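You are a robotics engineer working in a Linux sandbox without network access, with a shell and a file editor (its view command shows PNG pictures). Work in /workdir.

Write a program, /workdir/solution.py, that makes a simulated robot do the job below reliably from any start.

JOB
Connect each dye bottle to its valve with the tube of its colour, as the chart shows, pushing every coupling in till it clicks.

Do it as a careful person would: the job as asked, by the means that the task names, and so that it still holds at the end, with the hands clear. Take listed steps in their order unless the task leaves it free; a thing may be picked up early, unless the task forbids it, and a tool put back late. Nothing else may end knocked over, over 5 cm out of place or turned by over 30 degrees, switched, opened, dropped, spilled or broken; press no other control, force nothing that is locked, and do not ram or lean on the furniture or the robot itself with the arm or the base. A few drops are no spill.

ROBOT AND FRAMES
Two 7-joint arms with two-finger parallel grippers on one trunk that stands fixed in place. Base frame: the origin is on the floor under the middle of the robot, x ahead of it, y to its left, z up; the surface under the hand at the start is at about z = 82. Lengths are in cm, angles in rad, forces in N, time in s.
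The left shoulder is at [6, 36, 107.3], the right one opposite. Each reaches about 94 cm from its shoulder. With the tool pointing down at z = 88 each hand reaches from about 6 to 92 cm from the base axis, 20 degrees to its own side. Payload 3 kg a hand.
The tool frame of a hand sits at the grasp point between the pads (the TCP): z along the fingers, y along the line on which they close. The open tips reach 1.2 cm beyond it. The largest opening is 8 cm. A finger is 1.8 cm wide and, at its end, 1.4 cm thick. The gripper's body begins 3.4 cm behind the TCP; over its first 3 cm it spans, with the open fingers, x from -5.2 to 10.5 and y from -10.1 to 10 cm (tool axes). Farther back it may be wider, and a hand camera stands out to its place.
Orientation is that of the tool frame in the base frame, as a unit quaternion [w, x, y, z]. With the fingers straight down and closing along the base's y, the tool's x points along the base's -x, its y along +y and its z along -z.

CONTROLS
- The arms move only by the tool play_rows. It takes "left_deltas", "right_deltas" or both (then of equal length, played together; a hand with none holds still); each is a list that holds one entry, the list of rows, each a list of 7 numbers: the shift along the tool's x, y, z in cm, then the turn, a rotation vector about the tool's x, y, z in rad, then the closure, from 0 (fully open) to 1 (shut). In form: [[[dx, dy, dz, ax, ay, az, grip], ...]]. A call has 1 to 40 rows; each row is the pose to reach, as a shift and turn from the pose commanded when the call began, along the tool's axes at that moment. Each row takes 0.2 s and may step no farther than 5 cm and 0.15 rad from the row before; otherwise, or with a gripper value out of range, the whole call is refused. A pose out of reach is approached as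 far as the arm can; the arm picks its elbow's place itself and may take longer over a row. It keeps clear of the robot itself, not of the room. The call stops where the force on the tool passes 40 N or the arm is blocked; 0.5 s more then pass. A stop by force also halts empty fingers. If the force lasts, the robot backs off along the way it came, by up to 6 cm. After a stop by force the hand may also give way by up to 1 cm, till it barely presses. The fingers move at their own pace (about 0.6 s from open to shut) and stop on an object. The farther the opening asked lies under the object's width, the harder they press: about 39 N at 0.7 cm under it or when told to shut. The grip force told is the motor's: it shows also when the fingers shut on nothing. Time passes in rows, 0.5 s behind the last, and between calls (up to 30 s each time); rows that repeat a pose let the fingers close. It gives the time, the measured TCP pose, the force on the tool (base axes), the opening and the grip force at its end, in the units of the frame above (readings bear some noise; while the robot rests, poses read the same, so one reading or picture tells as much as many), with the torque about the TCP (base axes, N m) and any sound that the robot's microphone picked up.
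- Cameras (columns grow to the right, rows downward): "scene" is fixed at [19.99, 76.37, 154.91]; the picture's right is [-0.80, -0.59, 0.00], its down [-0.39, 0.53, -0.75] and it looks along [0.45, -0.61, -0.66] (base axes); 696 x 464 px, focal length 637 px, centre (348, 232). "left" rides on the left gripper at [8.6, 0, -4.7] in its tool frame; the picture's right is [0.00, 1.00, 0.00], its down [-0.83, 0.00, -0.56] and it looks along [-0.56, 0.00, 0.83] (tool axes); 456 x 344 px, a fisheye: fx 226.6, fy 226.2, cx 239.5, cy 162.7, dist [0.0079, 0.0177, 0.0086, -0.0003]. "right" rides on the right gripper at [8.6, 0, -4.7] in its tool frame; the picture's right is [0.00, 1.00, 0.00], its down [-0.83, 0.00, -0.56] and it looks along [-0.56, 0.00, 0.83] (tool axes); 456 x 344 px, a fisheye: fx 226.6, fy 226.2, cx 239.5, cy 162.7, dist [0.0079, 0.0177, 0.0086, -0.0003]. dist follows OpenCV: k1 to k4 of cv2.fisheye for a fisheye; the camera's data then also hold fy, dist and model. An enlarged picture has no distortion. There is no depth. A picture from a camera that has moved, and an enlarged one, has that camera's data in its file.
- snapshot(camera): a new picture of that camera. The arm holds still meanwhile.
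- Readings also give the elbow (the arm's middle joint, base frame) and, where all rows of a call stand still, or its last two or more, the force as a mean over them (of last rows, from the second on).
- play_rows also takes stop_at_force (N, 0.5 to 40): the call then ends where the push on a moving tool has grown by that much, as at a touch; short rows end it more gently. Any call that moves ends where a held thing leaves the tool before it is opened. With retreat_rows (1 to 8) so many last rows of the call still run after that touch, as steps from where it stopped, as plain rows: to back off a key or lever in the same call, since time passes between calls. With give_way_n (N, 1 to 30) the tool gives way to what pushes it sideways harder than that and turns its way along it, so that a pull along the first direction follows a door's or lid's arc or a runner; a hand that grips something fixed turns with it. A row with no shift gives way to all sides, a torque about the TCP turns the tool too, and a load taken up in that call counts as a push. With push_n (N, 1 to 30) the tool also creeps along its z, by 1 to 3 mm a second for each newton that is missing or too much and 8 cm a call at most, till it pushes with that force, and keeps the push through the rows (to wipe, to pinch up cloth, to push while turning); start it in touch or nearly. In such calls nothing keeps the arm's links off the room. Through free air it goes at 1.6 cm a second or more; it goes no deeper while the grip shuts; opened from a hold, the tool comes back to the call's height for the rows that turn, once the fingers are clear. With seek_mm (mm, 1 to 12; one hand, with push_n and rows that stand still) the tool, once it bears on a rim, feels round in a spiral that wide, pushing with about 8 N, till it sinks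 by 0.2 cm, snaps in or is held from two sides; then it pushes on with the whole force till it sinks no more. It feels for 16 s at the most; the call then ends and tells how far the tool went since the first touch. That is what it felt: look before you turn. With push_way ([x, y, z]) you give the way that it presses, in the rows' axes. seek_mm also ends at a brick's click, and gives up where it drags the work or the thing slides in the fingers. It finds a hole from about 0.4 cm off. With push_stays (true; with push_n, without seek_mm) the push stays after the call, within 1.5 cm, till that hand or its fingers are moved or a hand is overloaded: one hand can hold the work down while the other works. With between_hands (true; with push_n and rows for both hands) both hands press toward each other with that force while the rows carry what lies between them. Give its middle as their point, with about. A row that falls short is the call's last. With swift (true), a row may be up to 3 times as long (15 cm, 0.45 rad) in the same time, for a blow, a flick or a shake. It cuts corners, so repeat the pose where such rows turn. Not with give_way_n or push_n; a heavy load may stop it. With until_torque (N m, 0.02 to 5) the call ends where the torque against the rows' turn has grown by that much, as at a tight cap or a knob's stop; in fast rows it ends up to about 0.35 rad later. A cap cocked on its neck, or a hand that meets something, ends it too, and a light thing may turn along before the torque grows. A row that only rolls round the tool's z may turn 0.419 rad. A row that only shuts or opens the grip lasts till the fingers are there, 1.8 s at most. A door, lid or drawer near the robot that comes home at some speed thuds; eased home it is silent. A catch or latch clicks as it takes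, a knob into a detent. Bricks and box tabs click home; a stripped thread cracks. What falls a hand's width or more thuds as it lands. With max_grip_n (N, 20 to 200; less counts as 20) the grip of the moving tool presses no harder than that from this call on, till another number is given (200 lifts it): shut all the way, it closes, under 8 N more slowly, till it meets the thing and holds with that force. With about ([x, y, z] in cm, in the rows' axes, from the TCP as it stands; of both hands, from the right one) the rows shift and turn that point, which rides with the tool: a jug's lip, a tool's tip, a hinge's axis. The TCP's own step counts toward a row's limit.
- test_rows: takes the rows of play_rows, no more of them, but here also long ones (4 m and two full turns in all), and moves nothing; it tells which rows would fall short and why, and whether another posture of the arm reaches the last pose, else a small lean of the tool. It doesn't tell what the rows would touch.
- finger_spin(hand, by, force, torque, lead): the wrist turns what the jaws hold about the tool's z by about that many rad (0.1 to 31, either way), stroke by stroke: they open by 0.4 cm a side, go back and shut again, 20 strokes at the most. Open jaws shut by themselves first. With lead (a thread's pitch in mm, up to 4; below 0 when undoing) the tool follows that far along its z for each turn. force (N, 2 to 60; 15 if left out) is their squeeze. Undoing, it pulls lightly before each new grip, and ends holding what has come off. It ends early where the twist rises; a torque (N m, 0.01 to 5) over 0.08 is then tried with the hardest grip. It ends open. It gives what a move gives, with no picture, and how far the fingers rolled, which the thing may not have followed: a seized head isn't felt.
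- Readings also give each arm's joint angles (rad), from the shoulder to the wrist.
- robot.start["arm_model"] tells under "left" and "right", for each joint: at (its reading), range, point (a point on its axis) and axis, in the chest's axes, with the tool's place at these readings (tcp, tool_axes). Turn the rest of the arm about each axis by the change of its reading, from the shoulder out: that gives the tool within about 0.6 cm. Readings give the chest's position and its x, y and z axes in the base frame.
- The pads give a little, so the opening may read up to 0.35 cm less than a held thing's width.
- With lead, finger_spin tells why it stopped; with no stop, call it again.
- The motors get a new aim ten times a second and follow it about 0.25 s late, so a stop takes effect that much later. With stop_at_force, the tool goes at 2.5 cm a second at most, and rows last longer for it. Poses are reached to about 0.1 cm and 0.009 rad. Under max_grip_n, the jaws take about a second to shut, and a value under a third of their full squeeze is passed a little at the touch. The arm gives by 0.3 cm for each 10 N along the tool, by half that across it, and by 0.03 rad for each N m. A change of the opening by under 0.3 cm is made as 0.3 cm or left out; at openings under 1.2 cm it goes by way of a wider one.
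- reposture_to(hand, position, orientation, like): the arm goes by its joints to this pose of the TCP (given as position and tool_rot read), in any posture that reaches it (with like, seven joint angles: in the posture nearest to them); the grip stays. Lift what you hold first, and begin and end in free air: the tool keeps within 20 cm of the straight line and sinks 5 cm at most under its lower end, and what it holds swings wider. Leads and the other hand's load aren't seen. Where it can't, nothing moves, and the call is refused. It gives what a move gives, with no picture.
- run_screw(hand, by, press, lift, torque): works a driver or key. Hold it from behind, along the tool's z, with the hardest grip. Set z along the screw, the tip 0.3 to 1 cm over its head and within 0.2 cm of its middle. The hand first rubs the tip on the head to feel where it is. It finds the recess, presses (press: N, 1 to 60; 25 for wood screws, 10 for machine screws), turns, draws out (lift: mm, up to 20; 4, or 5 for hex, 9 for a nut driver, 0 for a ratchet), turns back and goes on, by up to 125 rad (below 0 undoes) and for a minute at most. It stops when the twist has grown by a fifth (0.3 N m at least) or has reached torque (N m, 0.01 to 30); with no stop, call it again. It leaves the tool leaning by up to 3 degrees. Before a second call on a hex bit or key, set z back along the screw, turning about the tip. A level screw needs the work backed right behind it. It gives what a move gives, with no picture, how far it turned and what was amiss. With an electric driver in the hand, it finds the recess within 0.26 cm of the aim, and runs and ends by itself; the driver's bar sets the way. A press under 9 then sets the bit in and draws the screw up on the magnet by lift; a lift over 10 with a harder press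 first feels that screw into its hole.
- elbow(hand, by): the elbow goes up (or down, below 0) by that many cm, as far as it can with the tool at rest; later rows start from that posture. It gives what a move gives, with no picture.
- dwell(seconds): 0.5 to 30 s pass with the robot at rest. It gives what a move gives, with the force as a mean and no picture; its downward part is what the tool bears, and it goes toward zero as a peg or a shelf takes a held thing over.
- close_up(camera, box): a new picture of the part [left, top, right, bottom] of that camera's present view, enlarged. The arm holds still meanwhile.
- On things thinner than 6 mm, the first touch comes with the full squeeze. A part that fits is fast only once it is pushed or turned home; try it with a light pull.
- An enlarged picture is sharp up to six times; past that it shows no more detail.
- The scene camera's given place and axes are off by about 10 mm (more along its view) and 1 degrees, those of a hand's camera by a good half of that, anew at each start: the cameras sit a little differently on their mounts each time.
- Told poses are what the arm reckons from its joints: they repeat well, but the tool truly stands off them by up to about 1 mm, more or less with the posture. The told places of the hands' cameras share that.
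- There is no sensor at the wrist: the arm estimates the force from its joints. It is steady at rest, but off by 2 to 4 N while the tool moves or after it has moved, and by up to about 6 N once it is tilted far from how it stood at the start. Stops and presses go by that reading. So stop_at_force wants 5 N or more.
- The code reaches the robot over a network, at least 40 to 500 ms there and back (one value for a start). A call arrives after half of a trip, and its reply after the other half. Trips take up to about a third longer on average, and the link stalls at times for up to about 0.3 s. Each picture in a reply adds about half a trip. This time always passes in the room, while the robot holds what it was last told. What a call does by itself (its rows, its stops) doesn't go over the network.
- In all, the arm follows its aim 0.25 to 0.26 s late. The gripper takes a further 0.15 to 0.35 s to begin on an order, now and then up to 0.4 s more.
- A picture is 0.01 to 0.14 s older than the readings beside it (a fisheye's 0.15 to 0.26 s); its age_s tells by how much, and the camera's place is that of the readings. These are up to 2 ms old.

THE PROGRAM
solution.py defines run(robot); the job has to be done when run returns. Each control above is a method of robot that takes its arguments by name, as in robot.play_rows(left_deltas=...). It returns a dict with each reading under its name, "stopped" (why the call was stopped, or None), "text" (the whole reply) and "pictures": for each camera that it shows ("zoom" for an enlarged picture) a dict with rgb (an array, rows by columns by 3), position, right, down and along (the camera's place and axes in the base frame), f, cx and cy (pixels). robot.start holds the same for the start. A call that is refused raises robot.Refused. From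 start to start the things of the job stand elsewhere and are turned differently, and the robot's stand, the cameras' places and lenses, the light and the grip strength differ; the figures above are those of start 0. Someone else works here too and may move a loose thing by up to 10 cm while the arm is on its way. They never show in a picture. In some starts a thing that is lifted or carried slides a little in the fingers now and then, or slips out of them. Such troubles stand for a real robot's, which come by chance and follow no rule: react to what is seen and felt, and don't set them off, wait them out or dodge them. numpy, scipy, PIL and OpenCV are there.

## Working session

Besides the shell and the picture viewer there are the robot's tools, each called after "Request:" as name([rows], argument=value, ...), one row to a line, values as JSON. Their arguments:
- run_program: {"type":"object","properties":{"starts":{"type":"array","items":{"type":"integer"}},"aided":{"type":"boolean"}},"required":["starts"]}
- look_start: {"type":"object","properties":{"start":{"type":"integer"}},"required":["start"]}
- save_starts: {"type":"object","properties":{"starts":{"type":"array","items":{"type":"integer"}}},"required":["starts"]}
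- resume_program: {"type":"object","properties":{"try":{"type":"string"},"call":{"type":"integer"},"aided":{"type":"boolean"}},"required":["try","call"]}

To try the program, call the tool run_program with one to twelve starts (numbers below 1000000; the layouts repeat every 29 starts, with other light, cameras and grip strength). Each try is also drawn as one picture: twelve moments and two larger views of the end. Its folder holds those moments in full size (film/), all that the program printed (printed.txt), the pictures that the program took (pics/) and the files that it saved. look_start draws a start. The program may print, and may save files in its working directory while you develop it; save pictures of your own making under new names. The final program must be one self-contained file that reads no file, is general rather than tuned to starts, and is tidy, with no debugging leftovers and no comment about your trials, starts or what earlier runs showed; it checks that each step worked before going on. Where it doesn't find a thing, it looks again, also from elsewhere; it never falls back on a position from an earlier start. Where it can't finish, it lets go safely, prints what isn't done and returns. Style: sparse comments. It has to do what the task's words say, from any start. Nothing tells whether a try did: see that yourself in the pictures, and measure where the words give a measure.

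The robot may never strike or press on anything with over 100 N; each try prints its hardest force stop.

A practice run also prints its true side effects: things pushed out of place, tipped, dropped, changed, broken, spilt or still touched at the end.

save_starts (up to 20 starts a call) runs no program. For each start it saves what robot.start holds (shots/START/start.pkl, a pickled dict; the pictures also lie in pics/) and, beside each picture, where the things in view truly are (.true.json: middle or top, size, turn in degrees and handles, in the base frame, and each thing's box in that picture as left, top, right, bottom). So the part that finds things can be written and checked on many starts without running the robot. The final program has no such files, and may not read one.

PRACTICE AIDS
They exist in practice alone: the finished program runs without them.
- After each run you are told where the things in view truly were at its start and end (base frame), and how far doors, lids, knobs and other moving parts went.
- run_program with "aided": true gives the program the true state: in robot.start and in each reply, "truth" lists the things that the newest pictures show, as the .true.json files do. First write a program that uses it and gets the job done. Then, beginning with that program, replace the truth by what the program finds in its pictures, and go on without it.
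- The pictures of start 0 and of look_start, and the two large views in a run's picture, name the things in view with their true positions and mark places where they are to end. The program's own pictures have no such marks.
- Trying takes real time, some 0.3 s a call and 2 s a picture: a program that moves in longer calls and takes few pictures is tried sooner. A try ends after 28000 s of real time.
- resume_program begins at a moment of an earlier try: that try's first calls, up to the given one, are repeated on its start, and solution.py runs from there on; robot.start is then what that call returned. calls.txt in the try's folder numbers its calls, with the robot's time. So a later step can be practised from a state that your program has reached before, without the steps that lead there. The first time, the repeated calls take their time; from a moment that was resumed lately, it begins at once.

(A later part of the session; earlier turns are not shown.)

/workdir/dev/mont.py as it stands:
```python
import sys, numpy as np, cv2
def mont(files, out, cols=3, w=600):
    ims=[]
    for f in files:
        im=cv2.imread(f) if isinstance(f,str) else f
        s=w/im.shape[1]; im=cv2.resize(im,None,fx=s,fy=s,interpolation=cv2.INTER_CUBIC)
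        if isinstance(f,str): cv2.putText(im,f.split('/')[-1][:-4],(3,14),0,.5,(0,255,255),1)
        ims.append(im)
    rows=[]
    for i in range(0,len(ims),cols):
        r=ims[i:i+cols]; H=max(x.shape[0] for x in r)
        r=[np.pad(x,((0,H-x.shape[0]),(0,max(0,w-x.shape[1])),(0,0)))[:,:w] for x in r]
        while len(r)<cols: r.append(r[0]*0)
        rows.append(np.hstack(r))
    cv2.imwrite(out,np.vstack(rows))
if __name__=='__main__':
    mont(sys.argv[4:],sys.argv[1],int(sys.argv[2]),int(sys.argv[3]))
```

```bash
cd /workdir && cat src/c_job.py
```

```text
SAFE, CARRY, HOIST = 20.0, 12.0, 37.0
OPENING = 3.2
FRONT_EDGE = 18.0
SETBACK = 0.3
SLACK = 25.0

# Where to take hold: on a coupling's body, or on its tube with the coupling `ahead` cm farther on.
Target = collections.namedtuple("Target", "colour middle axis ahead")
Grip = collections.namedtuple("Grip", "cost position angles opening")


class Job:
    def __init__(self, robot):
        self.link = Link(robot)
        self.left, self.right = self.hands = Hand(self.link, "left"), Hand(self.link, "right")
        self.unit = self.board = self.edge = None
        self.wanted, self.plugged = [], set()
        self.hints, self.misses, self.lost = {}, [], False

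    def other(self, hand):
        return self.right if hand is self.left else self.left

    def worker(self, socket):
        return self.left if socket % 6 < 3 else self.right

    def solids(self):
        return (self.unit.solids(self.plugged) if self.unit else []) + ([self.board] if self.board else [])

    def unit_for(self, hand):
        """The unit at the height at which that hand's camera sees it."""
        return Unit([*self.unit.origin[:2], hand.bench + VALVE_HEIGHT], self.unit.yaw)

    def spot(self, x, y, height):
        """A point given along the unit's x and y, at a height over the bench."""
        return self.unit.world([x, y, height - VALVE_HEIGHT])

    def anchor(self, colour):
        """Where the tube of that colour is plugged in, or None."""
        return next((self.unit.sockets[s] - 3.5 * X for s in self.plugged if self.wanted[s] == colour), None)

    def room(self, position, angles, opening=OPENING):
        points = position + hand_points(opening) @ attitude(angles).T
        return min((solid.gap(points).min() for solid in self.solids()), default=np.inf)

    # Getting about

    def travel(self, hand, position, angles, height=SAFE, **options):
        """Goes there by way of a height at which the hand passes over all that is in between."""
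        start, start_angles, angles = hand.position, hand.angles, np.array(angles, float)
        for level in np.arange(BENCH + height, BENCH + SAFE + 4, 2):
            a, b = start + max(0, level - start[2]) * Z, position + max(0, level - position[2]) * Z
            if all(self.room(a + s * (b - a), start_angles + s * (angles - start_angles), hand.opening) > 1
                   for s in np.linspace(0, 1, 15)):
                break
        step = options.get("step", 4.0)
        if a[2] > start[2] + 0.5:
            hand.go(a, step=step, within=4)
        if b[2] > position[2] + 0.5:
            hand.go(b, angles, step=step, within=4)
        hand.go(position, angles, **options)

    def rest(self, hand):
        home = np.array([34, 46 * hand.side, BENCH + 26])
        if np.linalg.norm(hand.position - home) > 1:
            self.travel(hand, home, (0, LEAN, 0), height=15)

    # Learning the scene

    def find_unit(self, hand, views=()):
        stands = iter([(42, 0, 32), (48, -12 * hand.side, 36), (48, 12 * hand.side, 36), (36, 0, 40)])
        views = list(views)
        while True:
            if not views:
                stand = next(stands, None)
                if stand is None:
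                    raise Trouble("the dosing unit is nowhere to be seen")
                self.travel(hand, np.array(stand) + BENCH * Z, (0, 0.2, 0), settle=2, opening=8)
                views.append(hand.look())
            unit, score = rough_unit(views.pop())
            note("rough", unit and unit.origin, score)
            if score > (0.6 if self.plugged else 0.72):
                self.unit = unit
                return

    def calibrate(self, hand):
        """Finds the camera's true mount and the unit's place from several views of the sockets."""
        views = []
        for x, y, height, yaw, lean in ((-8, 0, 20, 0, 0.75), (-2, 0, 20, 0, 0), (-7, 6, 14, -0.6, LEAN),
                                        (-6, 0, 9, 0, LEAN), (-7, -6, 14, 0.6, LEAN), (-7, 0, 15, 0, LEAN)):
            self.travel(hand, self.spot(x, y, height), (self.unit.yaw + yaw, lean, 0), height=0, settle=2)
            views.append(hand.look())
        unit, mount, seen = fit_unit(views, self.unit, range(12), (1.5, 0.9, 0.5, 0.4))
        colours = sorted_colours(views, unit.dyes, 50)
        if len(seen) < 50 or len(set(seen)) < 12 or not colours:
            raise Trouble("the sockets are not where the unit seemed to be")
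        self.unit, hand.mount, hand.bench = unit, mount, unit.bench
        hand.white = np.median([view.white for view in views], axis=0)
        return colours

    def study_chart(self):
        for side, x, y, height in ((1, -4, 33, 24), (1, -10, 28, 28), (1, -2, 42, 22), (1, -14, 38, 30),
                                   (-1, -6, 33, 26), (-1, -14, 28, 30)):
            hand = self.left if side > 0 else self.right
            self.travel(hand, self.spot(x, side * y, height), (self.unit.yaw, 0.45, 0), settle=2, opening=8)
            colours, board = read_chart(hand.look(), hand.bench)
            if colours:
                self.board = board
                return colours
        raise Trouble("the chart can't be read")

    def learn_scene(self):
        first = [self.right.first[0]] if self.unit is None else []
        self.rest(self.left)
        self.find_unit(self.right, first)
        self.calibrate(self.right)
        self.rest(self.right)
        bottles = self.calibrate(self.left)
        self.wanted = self.study_chart() + bottles
        self.edge = self.unit.origin[0] - FRONT_EDGE

    def track_unit(self, hand, searches=(1.3, 0.4)):
        """Fits the unit to its free sockets; the dyes tell that these are the sockets meant."""
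        view, free = hand.look(), [s for s in range(12) if s not in self.plugged]
        unit, _, seen = fit_unit([view], self.unit_for(hand), free, searches, hand.mount)
        dyes = tinted(view, unit.dyes, self.wanted[6:]).sum()
        note("track", unit.origin - self.unit.origin, np.degrees(unit.yaw), seen, len(free), dyes)
        self.lost = dyes < 3 or len(seen) < min(3, len(free) - 2)
        if self.lost:
            raise Trouble("the unit is not where it was")
        self.unit = unit

    def refind_unit(self):
        self.rest(self.left)
        self.find_unit(self.right)
        self.travel(self.right, self.spot(-8, 0, 14), (self.unit.yaw, LEAN, 0), settle=2)
        self.track_unit(self.right, (1.8, 0.8, 0.4))

    def survey(self, hand, point, height=SAFE):
        """A picture of the bench round a point, from above."""
        self.rest(self.other(hand))
        x, y, _ = self.unit.local(point)
        stand, angles = self.spot(np.clip(x - 3, -7, 8), y, height), (self.unit.yaw, 0.0, 0)
        while not hand.reaches(stand, angles):
            stand = stand + normed((hand.shoulder - stand) * [1, 1, 0])
        self.travel(hand, stand, angles, settle=2, opening=8)
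        ground = Ground(hand.look(), self.unit_for(hand), self.solids(), self.edge)
        for colour, tint in ground.tints.items():
            if (tint > 0.15).sum() > 300:
                self.hints.setdefault(colour, np.median(ground.points[tint > 0.15], axis=0) + 6 * X)
        note("survey", hand.name, self.unit.local(hand.position), tinted(ground.view, self.unit.dyes, self.wanted[6:]).sum())
        return ground

    # Choosing a hold

    def plan_grip(self, hand, target, ground):
        """The cheapest way for that hand to take a target, or None."""
        colour, middle, axis, ahead = target
        clutter, grips = ground.clutter(colour, middle, axis), []
        radius = TUBE if ahead else RADIUS
        skews = np.radians([0, 30, -30] if ahead else [0, 12, -12, 24, -24, 36, -36, 48, -48, 60, -60])
        for skew, play in itertools.product(skews, (1.6, 0.8)):
            yaw = wrapped(np.arctan2(axis[1], axis[0]) + skew + 0.8 * hand.side) - 0.8 * hand.side
            span = min(2 * radius + 1.8 * abs(np.sin(skew)), 3.0) / max(np.cos(skew), 0.85)
            angles, opening = np.array([yaw, LEAN, 0]), span + play + 0.6 * bool(ahead)
            rise = tip_depth(LEAN) - radius
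            position = middle - (SETBACK + rise * np.tan(LEAN)) * heading(yaw) + rise * Z
            if not (hand.reaches(position, angles) and hand.reaches(position + 7 * Z, angles)):
                continue
            room = self.room(position, angles, opening)
            if room > 0.35:
                swept = patch_points(middle - SETBACK * heading(yaw), heading(yaw), heading(yaw + np.pi / 2),
                                     1.2, opening / 2 + 1.5, ground.STEP)
                cost = (skew ** 2 + 0.5 * max(0, 1.2 - room) + 0.05 * (play < 1)
                        + 1.5 * ground.at(clutter, swept).sum() * ground.STEP ** 2)
                grips.append(Grip(cost, position, angles, opening))
        return min(grips, key=lambda grip: grip.cost, default=None)

    def missed(self, target):
        """What earlier failures at that place add to a target's cost."""
        return 2.5 * sum(miss.colour == target.colour and np.linalg.norm((miss.middle - target.middle)[:2]) < 1.5
                         for miss in self.misses)

    def best_hold(self, targets, ground, hands, workers):
        """The cheapest of (cost, target) for any of the hands, as (cost, hand, target, ground), or None."""
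        holds = [(cost + grip.cost + self.missed(target) + 1.8 * (hand not in workers and not target.ahead),
                  hand, target, ground)
                 for cost, target in targets for hand in hands if (grip := self.plan_grip(hand, target, ground))]
        return min(holds, key=lambda hold: hold[0], default=None)

    def hold_on_end(self, colour, ground, hands, workers):
        """The best hold on a free coupling in view, or else on the tube just behind it."""
        ends = [(doubt, Target(colour, middle, axis, 0)) for middle, axis, doubt in ground.couplings(colour)]
        for c, e in ends: note("seen", colour, e.middle, e.axis, self.unit.local(e.middle), c, [g and round(float(g.cost), 2) for h in self.hands for g in [self.plan_grip(h, e, ground)]])
        hold = self.best_hold(ends, ground, hands, workers)
        if hold and hold[0] < 2.5:
            return hold
        behind = []
        for (doubt, end), (point, way) in itertools.product(ends, ground.stretches(colour)):
            ahead = np.linalg.norm(end.middle - point)
            if 3.5 < ahead < 13 and (end.middle - point) @ end.axis > 0.6 * ahead:
                way = way * np.sign(way @ (end.middle - point))
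                behind.append((2.2 + 2 * doubt + 0.06 * ahead, Target(colour, point, way, ahead)))
        holds = [hold, self.best_hold(behind, ground, hands, workers)]
        return min(filter(None, holds), key=lambda hold: hold[0], default=None)

    def hold_on_tube(self, colour, ground, hands):
        """The best hold on a tube whose end is out of sight: far from where it is plugged in."""
        anchor, targets = self.anchor(colour), []
        for point, way in ground.stretches(colour):
            far = 0 if anchor is None else np.linalg.norm(point - anchor)
            if anchor is None or far > 7:
                targets += [(-0.1 * far, Target(colour, point, sign * way, 8)) for sign in (1, -1)]
        return self.best_hold(targets, ground, hands, hands)

    def choose_hold(self, colour, workers):
        """Looks for the tube, first where it is thought to be, and gives (hand, target, ground)."""
        places = [self.spot(*place, 0) for place in ((0, 25), (4, -28), (-6, 0), (0, 42), (10, -44))]
        places.sort(key=lambda place: np.linalg.norm(place - self.hints.get(colour, workers[0].shoulder)))
        holds, grounds = [], []
        for place in ([self.hints[colour]] if colour in self.hints else []) + places:
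            near = self.left if place[1] > 0 else self.right
            hand = next((h for h in workers if h.reaches(place * [1, 1, 0] + (BENCH + 3) * Z, (0, LEAN, 0))), near)
            ground = self.survey(hand, place)
            hold = self.hold_on_end(colour, ground, self.hands, workers)
            if hold and hold[1] is not hand:
                hand, ground = hold[1], self.survey(hold[1], hold[2].middle)
                hold = self.hold_on_end(colour, ground, [hand], workers)
            if hold and hold[0] < 4.5:
                return hold[1:]
            holds.append(hold)
            grounds.append((ground, hand))
        for ground, hand in grounds:
            hold = self.hold_on_tube(colour, ground, [hand])
            holds.append(hold and (hold[0] + 7, *hold[1:]))
        if not any(holds):
            raise Trouble(f"no end of the {colour} tube is to be had")
        return min(filter(None, holds), key=lambda hold: hold[0])[1:]

    def clear_spot(self, hand, colour, takers, towards, tether):
        """The emptiest place where the takers can get at a coupling, near `towards`."""
        y = np.clip(self.unit.local(towards)[1], -10, 10)
        ground = self.survey(hand, self.spot(-6, y, 0), height=25)
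        clutter = np.maximum(ground.clutter(colour), ~ground.seen)
        crowding = cv2.GaussianBlur(clutter, (0, 0), sigmaX=2.8 / ground.STEP, sigmaY=2.2 / ground.STEP)
        angles, spots = (self.unit.yaw, LEAN, 0), []
        for x, y in itertools.product(np.arange(-10, 7, 2), np.arange(-34, 35, 1.5)):
            point = self.spot(x, y, 1.7)
            taut = 0 if tether is None else max(0, np.linalg.norm(point - tether) - SLACK)
            if all(taker.reaches(point + 2 * normed(point - taker.shoulder) + 4 * Z, angles) for taker in takers):
                cost = (10 * ground.at(crowding, point[None])[0] + 0.3 * max(0, 3 - self.room(point, angles))
                        + 0.015 * np.linalg.norm(point - towards) + 0.05 * max(0, -7 - x) + 0.5 * taut)
                spots.append((cost, point))
        if not spots:
            raise Trouble(f"there is no place to lay the {colour} tube")
        note("spot", self.unit.local(min(spots, key=lambda spot: spot[0])[1]), min(spots, key=lambda spot: spot[0])[0])
        return min(spots, key=lambda spot: spot[0])[1]

    # Handling a tube

    def take(self, hand, target, ground):
        colour, grip = target.colour, self.plan_grip(hand, target, ground)
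        self.misses.append(target)
        self.hints[colour] = target.middle
        self.travel(hand, grip.position + 7 * Z, grip.angles, height=CARRY, settle=2, opening=5)
        if not target.ahead:
            frame = about_z(np.arctan2(target.axis[1], target.axis[0]))
            middle, axis, shown = fit_coupling([ground.view, hand.look_at(target.middle, 4.0)], colour, frame,
                                               target.middle, [0.4, 0.3, 0.3, 0.12, 0.08])
            note("near", colour, middle, axis, shown)
            grip = self.plan_grip(hand, Target(colour, middle, axis, 0), ground)
            if shown < 0.5 or grip is None:
                raise Trouble(f"the {colour} coupling is not as it seemed")
        cost, position, angles, opening = grip
        hand.go(position + 2.2 * Z, angles, step=2, settle=1, opening=opening)
        stopped = hand.move(position + 0.7 * Z, angles, step=0.5, stop_at_force=8)
        stopped = stopped or hand.move(position - (0.8 if target.ahead else 0.5) * Z, angles, step=0.15, stop_at_force=7)
        note("touch", hand.name, target.ahead, cost, angles, opening, bool(stopped), hand.position - position)
        if hand.position[2] > position[2] + 0.6:
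            raise Trouble(f"the fingers don't get down to the {colour} tube")
        hand.grip(0, lift=0.05 if target.ahead else 0.1)
        note("width", hand.opening)
        if not (0.12 < hand.opening < 0.65 if target.ahead else 1.05 < hand.opening < 1.5):
            raise Trouble(f"the {colour} tube is not in the fingers as it should be")
        self.misses.pop()
        hand.taken_at = hand.position, hand.angles

    def hoist(self, hand, over):
        """Lifts a loose tube clear of the others and lets it down again with the hand over that point."""
        x, y, _ = self.unit.local(hand.position)
        level = (self.unit.yaw, 0.7, 0)
        hand.go(hand.position + 14 * Z, step=2.5, within=8)
        hand.go(self.spot(min(x, -1), y, HOIST), level, step=2.5, within=15)
        x, y, _ = self.unit.local(over)
        hand.go(self.spot(x, y, HOIST), level, step=2, settle=5, within=15)
        note("top", self.unit.local(hand.position), self.unit.local(over), ends(self))
        hand.go(self.spot(x, y, CARRY), (self.unit.yaw, LEAN, 0), step=1.8, within=15)
        note("landed", self.unit.local(hand.position), ends(self))

    def lay(self, hand, point, angles, height=CARRY):
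        """Puts what the hand holds down on the bench or tray under that point."""
        above = np.array([*point[:2], hand.bench + tip_depth(LEAN) + 2.2])
        self.travel(hand, above, angles, height=height, step=2.5)
        hand.move(above - 2.1 * Z, step=0.35, stop_at_force=7)
        hand.taken_at = None
        hand.grip(OPENING)
        hand.go(hand.position + 8 * Z, within=4)
        note("laid", self.unit.local(point), ends(self))

    def gauge(self, hand, colour):
        """The tip and the axis of the held coupling, in the tool's frame."""
        frame, rise = hand.axes @ attitude((0, LEAN, 0)).T, tip_depth(LEAN) - RADIUS + 0.05
        middle = hand.position + frame @ [SETBACK + rise * np.tan(LEAN), 0, -rise]
        middle, axis, shown = fit_coupling([hand.look_at(middle, 2.2)], colour, frame, middle,
                                           [0.5, 0.06, 0.25, 0.04, 0.12], full=0.3)
        note("gauge", colour, middle, axis, shown, (middle - hand.position) @ frame, axis @ frame, hand.opening)
        if shown < 0.55 or not 1.0 < hand.opening < 1.55:
            raise Trouble(f"the {colour} coupling sits badly in the fingers")
        return (middle + TO_TIP * axis - hand.position) @ hand.axes, axis @ hand.axes

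    def steady_unit(self, holder, socket):
        """Presses the unit onto the bench, as near to the socket as the working hand leaves room for."""
        y = np.clip(self.unit.places[socket, 1] + 14.4 * holder.side, -12.1, 12.1)
        touch = self.unit.world([2.4, y, 4.67])
        angles = (self.unit.yaw - holder.side * np.pi / 2, 0.5, 0.45 * holder.side)
        self.travel(holder, touch + [-2, 3 * holder.side, 9], angles, height=15, opening=0)
        holder.go(touch + Z, angles, step=2.5)
        holder.press(-Z, 20, 10, push_stays=True)
        note("hold", holder.position - touch, self.link.readings[holder.name + "_contact_force"])

    def push_in(self, hand, socket):
        """One try at the socket; tells whether the coupling clicked."""
        colour, (_, y, _) = self.wanted[socket], self.unit.places[socket]
        hand.go(self.unit.world([-4.5, y, 9]), (self.unit.yaw, 0, 0), step=2, settle=2)
        tip, axis = self.gauge(hand, colour)
        unit = self.unit_for(hand)
        way, nominal = unit.axes[:, 0], attitude((unit.yaw, LEAN, 0))
        angles = angles_of(Rotation.align_vectors([way], [nominal @ axis])[0].as_matrix() @ nominal, unit.yaw)
        angles[1] = np.clip(angles[1], *((0.1, 0.47) if socket < 6 else (0.27, 0.7)))
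        mouth = unit.sockets[socket] - attitude(angles) @ tip
        hand.go(mouth - 1.8 * way, angles, step=1.5)
        hand.go(mouth - 0.5 * way, angles, step=0.5, settle=2)
        note("aim", angles, colour, hand.position, "socket", unit.sockets[socket])
        heard = len(self.link.sounds)

        def clicked():
            return any("snap" in sound for sound in self.link.sounds[heard:])

        hand.press(way, 22, 3, seek_mm=4)
        note("push", clicked(), (hand.position - mouth) @ unit.axes, colour, hand.position)
        if not clicked() and (hand.position - mouth) @ way > 0.7:
            hand.press(way, 29, 8)
            note("harder", clicked(), (hand.position - mouth) @ unit.axes, colour, hand.position)
        if not clicked():
            hand.go(mouth - 2.2 * way, angles, step=0.5)
        return clicked()

    def plug(self, hand, socket):
        holder, y = self.other(hand), self.unit.places[socket, 1]
        for attempt in range(3):
            self.travel(hand, self.unit.world([-6.5, y, 10]), (self.unit.yaw, LEAN, 0), height=CARRY, step=2.5, settle=2)
            if attempt == 0:
                self.track_unit(hand)
                self.steady_unit(holder, socket)
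            self.track_unit(hand)
            if self.push_in(hand, socket):
                self.plugged.add(socket)
                hand.taken_at = None
                hand.grip(2.4)
                hand.go(hand.position + [-1, 0, 8], step=2)
                self.withdraw(holder)
                return
        raise Trouble(f"the {self.wanted[socket]} coupling doesn't click home")

    def withdraw(self, holder):
        holder.go(holder.position + [-2, 3 * holder.side, 9], within=4)
        self.rest(holder)

    # The job as a whole

    def advance(self, sockets):
        """Plugs the tube into one of its sockets, or else lays its end where that can be done."""
        colour, workers = self.wanted[sockets[0]], [self.worker(s) for s in sockets]
        hand, target, ground = self.choose_hold(colour, workers)
        anchor = self.anchor(colour)
        socket = sockets[workers.index(hand)] if hand in workers and not target.ahead else None
        note("ADVANCE", colour, sockets, hand.name, socket, target.ahead)
        if socket is None:
            taker = hand if hand in workers else workers[0]
            spot = self.clear_spot(hand, colour, {hand, taker}, self.unit.sockets[sockets[workers.index(taker)]], anchor)
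            self.take(hand, target, ground)
            self.hints[colour] = spot
            if anchor is None and not target.ahead:
                self.hoist(hand, spot)
            self.lay(hand, spot - min(target.ahead, spot[0] - self.edge - 2) * X, (self.unit.yaw, LEAN, 0))
        elif anchor is None:
            second = next(s for s in range(12) if s != socket and self.wanted[s] == colour)
            spot = self.clear_spot(hand, colour, [self.worker(second)], self.unit.sockets[second],
                                   self.unit.sockets[socket] - 3.5 * X)
            own = ground.points[ground.tints[colour] > 0.15]
            side = np.sign(np.median((own - target.middle) @ np.cross(Z, target.axis)))
            note("side", side)
            self.take(hand, target, ground)
            self.hints[colour] = spot
            self.hoist(hand, spot - 8 * side * Y)
            self.plug(hand, socket)
        else:
            self.take(hand, target, ground)
            self.plug(hand, socket)
        note("ends", ends(self))

    def recover(self):
        """Puts down what a hand still holds and brings both hands clear."""
        for hand in sorted(self.hands, key=lambda hand: hand.taken_at is not None):
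            with contextlib.suppress(Trouble):
                if hand.taken_at is not None and hand.opening > 0.12:
                    self.lay(hand, *hand.taken_at)
            with contextlib.suppress(Trouble):
                hand.taken_at = None
                if hand.closure > 0.9 and hand.opening > 0.12:
                    hand.grip(hand.opening + 1.2)
                if hand.position[2] < BENCH + CARRY:
                    hand.go(hand.position + 9 * Z, step=2, within=4)
                self.rest(hand)

    def persist(self, step, done, tries):
        """Repeats a step till it is done, looking afresh after each trouble."""
        for _ in range(tries):
            if done():
                return
            try:
                if self.lost:
                    self.refind_unit()
                step()
            except Trouble as trouble:
                print(f"Trying again: {trouble}")
                note("TROUBLE", str(trouble), ends(self))
                self.recover()

    def rounds(self):
        """The sockets, tube by tube, so that no valve is plugged under the tube of the bottle above it."""
        valves, bottles, rounds, todo = self.wanted[:6], self.wanted[6:], [], set(range(6))
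        while todo:
            last = max(todo)
            column = valves.index(bottles[last])
            rounds.append([column])
            while column != last:
                todo.remove(column)
                rounds.append([valves.index(bottles[column]), 6 + column])
                column = rounds[-1][0]
            todo.remove(last)
            rounds.append([6 + last])
        return rounds

    def connect(self, sockets):
        def todo():
            return [s for s in sockets if s not in self.plugged]

        self.misses.clear()
        self.persist(lambda: self.advance(todo()), lambda: not todo(), 5 + 3 * len(sockets))


def run(robot):
    job = Job(robot)
    job.persist(job.learn_scene, lambda: job.wanted, 4)
    note("scene", job.unit.origin, job.left.bench, job.right.bench)
    for sockets in job.rounds()[:LIMIT]:
        job.connect(sockets)
        note("ROUND", sockets, sorted(job.plugged), job.link.sounds)
        job.recover() if sockets == [11] else None
    job.survey(job.right, job.spot(-6, 0, 0))
    job.recover()
    job.link.call("snapshot", camera="scene")
    print(len(job.plugged), job.link.readings["time"])
```

```bash
cd /workdir && ls runs | tail -20 && ls runs/020_start0 | head -30 && cat dev/l.py dev/v.py dev/off.py dev/g.py && cat /tmp/t12.py
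```

```text
008_start0
009_start0
010_start0
011_start0
012_start0
013_start0
014_start0
015_start0
016_start0
017_start0
018_start0
019_start0
019_start13
019_start2
020_start0
020_start13
020_start18
020_start2
020_start24
020_start27
calls.txt
film
film.png
log.txt
p001.pkl
p002.pkl
p003.pkl
p004.pkl
p005.pkl
p006.pkl
p007.pkl
p008.pkl
p009.pkl
p010.pkl
p011.pkl
p012.pkl
p013.pkl
p014.pkl
p015.pkl
p016.pkl
p017.pkl
p018.pkl
p019.pkl
p020.pkl
p021.pkl
p022.pkl
p023.pkl
p024.pkl
p025.pkl
p026.pkl
import sys,re
# l.py RUN keep-pattern [from call] [to call] [width]
run,keep=sys.argv[1],sys.argv[2]; lo,hi,w=(list(map(int,sys.argv[3:]))+[0,9999,170][len(sys.argv)-3:])
for l in open(f'/workdir/runs/{run}/log.txt'):
    l=l.rstrip(); n=int(re.match(r'#(\d+)',l).group(1)) if l.startswith('#') else lo
    l=re.sub(r' stops so far: \d+(, the hardest at \d+ N)?','',l)
    if re.search(r'reply [lr]$',l) or not lo<=n<=hi or not re.search(keep,l): continue
    l=re.sub(r' (blu|ora|red|yel|gre|pur)\([-0-9]+,-?([2-5]\d|1[5-9]),1.[123],-?\d+\)','',l) if 'landed' not in l and 'laid' not in l else l
    for a,b in ((r'stopped in row \d+ \((left|right) hand\):',''),(r'the (left|right) tool went since the first touch','went'),('it sank and bears again, or is held from two sides','sank'),(', ',','),(r'\.0\b',''),(r'\(the readings.*',''),(r'; the commanded.*',''),(' +',' '),(r'\b0\.','.'),(r'-0\b(?!\.)','0')): l=re.sub(a,b,l)
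    print(l[:w])
import sys,pickle,numpy as np,cv2
sys.path.insert(0,'/workdir/dev')
from mont import mont
import glob
if __name__=='__main__':
    run=glob.glob('/workdir/runs/'+sys.argv[1]+'*')[0] if '_' not in sys.argv[1] else '/workdir/runs/'+sys.argv[1]
    ims=[]
    for n in sys.argv[3:]:
        d=pickle.load(open(f'{run}/p{int(n):03d}.pkl','rb')); k,p=list(d['pictures'].items())[0]
        im=np.ascontiguousarray(p['rgb'][:,:,::-1] if k=='scene' else p['rgb'][::-1,::-1,::-1]); cv2.putText(im,n,(3,18),0,.6,(0,255,255),2); ims.append(im)
    mont(ims,'/workdir/pics/m.png',int(sys.argv[2]),456)
import sys,pickle,time,glob,re,ast,os,types
sys.path.insert(0,'/workdir/dev')
from mont import mont
exec(''.join(open(f'/workdir/src/{n}.py').read() for n in ('a_vision','b_robot','c_job')))
np.set_printoptions(suppress=True,linewidth=200,precision=2)
def note(*a): print(*a)
def ends(j): return ''
def pk(r,n): return pickle.load(open(f'/workdir/runs/{r}/p{n:03d}.pkl','rb'))
def job_of(r):
    """a Job calibrated from the run's first pictures"""
    f=f'/tmp/job_{r}.pkl'; st=int(r.split('start')[1])%29
    j=Job(types.SimpleNamespace(start=pickle.load(open(f'/workdir/shots/{st}/start.pkl','rb'))))
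    if os.path.exists(f): C=pickle.load(open(f,'rb'))
    else:
        C={}; pics={'left':[],'right':[]}; n=1
        while len(pics['left'])<7:
            (k,p),=pk(r,n)['pictures'].items(); pics[k].append(p); n+=1
        u=rough_unit(View(pics['right'][-6]))[0]
        for h,ps in (('right',pics['right'][-6:]),('left',pics['left'][:6])):
            vs=[View(p) for p in ps]; u,m,seen=fit_unit(vs,u,range(12),(1.5,.9,.5,.4)); C[h]=(m,u.bench,np.median([v.white for v in vs],axis=0))
        C['unit']=(u.origin,u.yaw); C['chart']=pics['left'][6]; pickle.dump(C,open(f,'wb'))
    j.unit=Unit(*C['unit'])
    for h in j.hands: h.mount,h.bench,h.white=C[h.name]
    c,j.board=read_chart(View(C['chart'],j.left.mount,j.left.white),j.left.bench); j.wanted=c+['red','yellow','blue','green','orange','purple']; j.edge=j.unit.origin[0]-FRONT_EDGE
    return j
def view_of(j,r,n,hand=None):
    d=pk(r,n); (k,p),=d['pictures'].items(); j.link.readings.update(d)
    h=min(j.hands,key=lambda h:np.linalg.norm(h.position-p['position'])); return View(p,h.mount,h.white),h
def ground_of(j,r,n):
    v,h=view_of(j,r,n); return Ground(v,j.unit_for(h),j.solids(),j.edge),h
def draw(g,colour,extra=()):
    im=np.ascontiguousarray((np.clip(lookup(g.view.image,g.pixels),0,1.15)*220*(0.4+0.6*g.seen[...,None])).astype(np.uint8)[...,::-1])
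    c=g.clutter(colour); im[(c>0)]=im[c>0]//2+np.array([100,0,100],np.uint8)
    cell=lambda q:tuple(np.round((q[1::-1]-g.points[0,0,1::-1])/g.STEP).astype(int).tolist())
    for p,a in g.stretches(colour): cv2.line(im,cell(p-.5*a),cell(p+.5*a),(0,0,0),1)
    for p,a,s in g.couplings(colour): cv2.arrowedLine(im,cell(p),cell(p+4*a),(255,255,0),1)
    for p in extra: cv2.circle(im,cell(p),5,(0,255,0),1)
    return np.ascontiguousarray(im[::-1,::-1])
exec(open('/workdir/dev/off.py').read())
def gauges(pat):
    for f in sorted(glob.glob(f'/workdir/runs/{pat}/log.txt')):
        r=f.split('/')[-2]
        for l in open(f):
            m=re.match(r'#\d+ p(\d+) t\d+ gauge (\w+)',l)
            if m: yield r,int(m.group(1)),m.group(2)
def truth_of(j,colour,p):
    ts=[t for t in j.link.readings['truth'] if t['name']==colour+' coupling' and np.linalg.norm(t['centre']-p)<3]
    return ts[0] if ts else None
def show(v,m,a,size=300,lab=''):
    im=np.ascontiguousarray((np.clip(v.image,0,1.1)**.7*235).astype(np.uint8)[...,::-1])
    for q in outlines(v,m[None],a[None])[0][0]: cv2.circle(im,tuple(np.round(q).astype(int).tolist()),2,(0,0,255),-1)
    im=np.ascontiguousarray(im[::-1,::-1]); cv2.putText(im,lab,(3,22),0,.8,(0,255,255),2); return im
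exec(open('/workdir/dev/g.py').read())
ims=[]; J={}
for r,n,c in [('020_start2',20,'purple'),('020_start2',31,'purple'),('020_start2',53,'green'),('020_start2',65,'green'),('020_start0',59,'yellow'),('020_start0',19,'purple'),('020_start0',27,'green'),('020_start0',46,'yellow')]:
    j=J.get(r) or J.setdefault(r,job_of(r)); v,h=view_of(j,r,n); h.look_at=lambda *a:v
    tip,ax=j.gauge(h,c); a=h.axes@ax; m=h.position+h.axes@tip-TO_TIP*a
    ims.append(show(v,m,a,lab=f'{r[9:]} p{n}'))
mont(ims,'/workdir/pics/m.png',4,350)
```

View /workdir/start0/pics/000_scene.png

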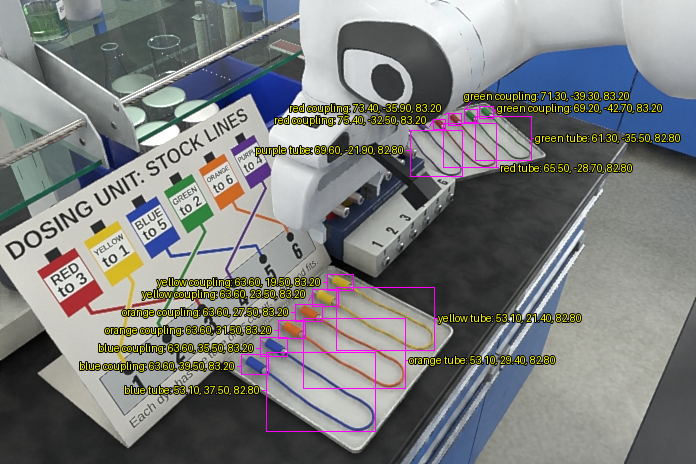

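```bash
cd /workdir && python dev/l.py 020_start0 "ADVANCE|TROUBLE|ROUND|gauge|push|harder|hold|ends|spot|width|scene" | cut -c1-190; ls runs/020_start0/film
```

```text
#29 p13 t40 scene [59.2,2.04,84.66] 82.06 82.03
#32 p14 t46 ADVANCE purple [3] right 3 0
#34 p15 t49 spot [-6,-14.5,-.9] .26
#41 p16 t61 width 1.3
#50 p17 t82 hold [-.07,.01,.47] [.2,-.7,.6]
#53 p19 t84 gauge purple [55.03,-.11,92.89] [.95,0,-.31] .87 [.48,.03,-.62] [1,0,.04] 1.3
#56 p19 t90 push False [.61,.04,.09] purple [56.9,-.13,85.36]
#62 p21 t98 gauge purple [55.05,-.05,92.92] [.96,.01,-.28] .9 [.46,.01,-.59] [1,.01,.06] 1.3
#65 p21 t106 push True [1.09,-.01,.16] purple [57.4,-.12,85.41]
#69 p21 t115 ends
#69 p21 t115 ROUND [3] [3] ['snap']
#72 p22 t119 ADVANCE green [1,9] right 9 0 TRUE ([71.4,-39.2,83.2],-33,0) ([69.4,-42.6,83.2],-33,0)
#74 p23 t123 spot [-6,6.5,-.9] .21
#81 p24 t136 width 1.29
#90 p25 t160 hold [-.01,.06,.35] [.2,-1.4,1]
#93 p27 t162 gauge green [55.09,-.03,92.75] [.96,.02,-.27] .89 [.59,.02,-.74] [1,.01,.07] 1.27 TRUE ([55.3,0,92.5],-1,15)
#96 p27 t170 push True [1.21,-.01,.22] green [65.73,-.12,91.83] TRUE ([66.4,-.1,90.8],0,2)
#100 p27 t180 ends gre(-3,10,.7,77)
#103 p28 t187 ADVANCE green [1] left 1 0 TRUE ([66.4,-.1,90.8],0,1) ([56.1,11.7,82.7],77,0)
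#110 p29 t198 width 1.32
#116 p30 t210 hold [-.06,-.04,-.05] [1.9,-.7,20.5]
#119 p32 t212 gauge green [55.71,8.44,92.78] [.93,-.01,-.36] .93 [1.28,.12,-.52] [1,-.01,-.02] 1.32 TRUE ([55.9,8.3,92.6],247,22)
#122 p32 t220 push True [1.57,.11,.05] green [56.89,8.31,85.21] TRUE ([58.3,8.3,84.6],181,0)
#126 p32 t229 ends
#126 p32 t229 ROUND [1,9] [1,3,9] ['snap','snap','snap']
#134 p35 t240 ADVANCE yellow [0,7] right None 0 TRUE ([63.6,23.5,83.2],0,0) ([63.6,19.5,83.2],0,0)
#136 p36 t244 spot [-6,-19,-.9] .5
#139 p37 t250 TROUBLE the yellow coupling is not as it seemed
#150 p41 t269 ADVANCE yellow [0,7] left 0 0 TRUE ([63.6,23.5,83.2],0,0) ([63.6,19.5,83.2],0,0)
#152 p42 t272 spot [-10,8,-.9] .69
#159 p43 t282 width 1.3
#168 p44 t302 hold [-.05,-.08,-.04] [2.4,-1.4,18.9]
#171 p46 t304 gauge yellow [55.66,12.68,92.71] [.95,-.01,-.32] .99 [.96,.09,-.61] [1,0,.02] 1.3 TRUE ([55.9,12.6,92.5],-3,19)
#174 p46 t312 push True [1.38,.04,.03] yellow [57.28,12.56,85.32] TRUE ([58.5,12.5,84.6],-1,0)
#178 p46 t321 ends
#184 p48 t332 ADVANCE yellow [7] right None 0 TRUE ([58.5,12.5,84.6],-1,0) ([52.8,19.6,83.2],65,1)
#186 p49 t334 spot [-10,8,-.9] .68
#189 p50 t338 TROUBLE the yellow coupling is not as it seemed
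#196 p52 t354 ADVANCE yellow [7] right None 0 TRUE ([58.5,12.5,84.6],-1,0) ([52.8,19.6,83.2],65,1)
#198 p53 t357 spot [-10,8,-.9] .73
#205 p54 t370 width 1.32
#211 p54 t380 ends yel(-6,6,.9,-25)
#215 p55 t388 ADVANCE yellow [7] left 7 0 TRUE ([58.5,12.5,84.6],-1,0) ([53.1,8.4,83],-25,17)
#222 p56 t399 width 1.32
#228 p57 t411 hold [-.03,-.03,-.02] [.6,1.6,20.2]
#231 p59 t413 gauge yellow [55.66,8.54,93.06] [.86,-.03,-.51] .92 [.82,.07,-.26] [.98,-.01,-.18] 1.32 TRUE ([56,8.4,92.6],-15,36)
#234 p59 t423 push False [.6,-.06,.36] yellow [64.88,8.22,91.33] TRUE ([66.3,8.2,91],-2,5)
#240 p61 t429 gauge yellow [55.86,8.55,93.2] [.86,-.03,-.51] .92 [.82,.05,-.28] [.98,-.01,-.18] 1.32 TRUE ([56.2,8.5,92.7],-14,35)
#243 p61 t438 push False [.46,0,.38] yellow [65.03,8.26,91.37] TRUE ([66.4,8.2,91],-2,4)
#249 p63 t445 gauge yellow [55.91,8.6,93.05] [.87,-.03,-.5] 1 [.84,.03,-.3] [.99,0,-.16] 1.32 TRUE ([56.2,8.5,92.6],-11,33)
#252 p63 t454 push False [.57,-.06,.38] yellow [65.12,8.26,91.4] TRUE ([66.5,8.2,91],-2,4)
#253 p63 t456 TROUBLE the yellow coupling doesn't click home yel(4,6,8.5,-2)
#265 p64 t480 ADVANCE yellow [7] left 7 0 TRUE ([58.9,12.7,84.6],-2,0) ([53.6,7.2,83],-36,18)
#272 p65 t492 width 1.33
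#278 p66 t504 hold [-.07,-.05,-.04] [.4,1.3,18.5]
#281 p68 t506 gauge yellow [56.09,8.66,93.02] [.85,-.04,-.53] 1 [.94,.04,-.31] [.98,-.01,-.2] 1.33 TRUE ([56.4,8.6,92.6],-47,35)
#284 p68 t515 push False [.63,-.09,.29] yellow [65.18,8.2,91.27] TRUE ([66.7,8.2,90.9],-6,3)
#290 p70 t522 gauge yellow [56.25,8.74,93.03] [.85,-.05,-.52] 1 [.95,.04,-.34] [.98,-.02,-.2] 1.33 TRUE ([56.6,8.7,92.6],-46,34)
#293 p70 t531 push True [1.23,-.04,.11] yellow [65.95,8.23,91.11] TRUE ([67.4,8.2,90.8],-3,1)
#297 p70 t540 ends
#297 p70 t540 ROUND [0,7] [0,1,3,7,9] ['snap','snap','snap','snap','snap']
00_0s.png
01_27s.png
02_57s.png
03_80s.png
04_106s.png
05_138s.png
06_187s.png
07_236s.png
08_294s.png
09_369s.png
10_487s.png
11_552s.png
```

View /workdir/runs/020_start0/film.png

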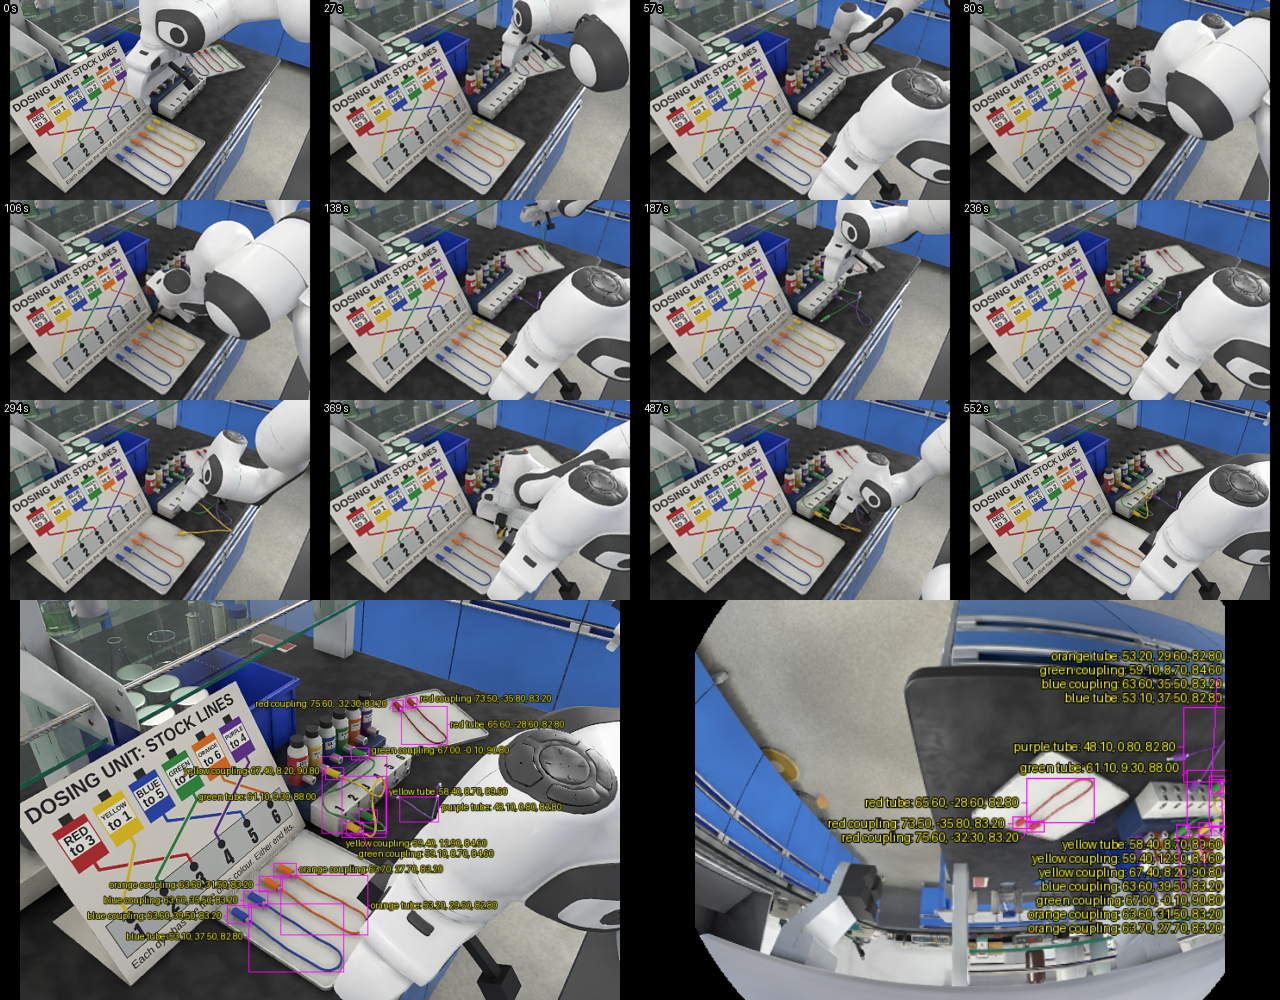

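```bash
cd /workdir && python dev/v.py 020_start0 3 15 23 28 42 48 55 64 71 72 2>&1 | tail -2; python - <<'E'
from PIL import Image
print(Image.open('/workdir/pics/m.png').size)
E
```

```text
(1368, 1032)
```

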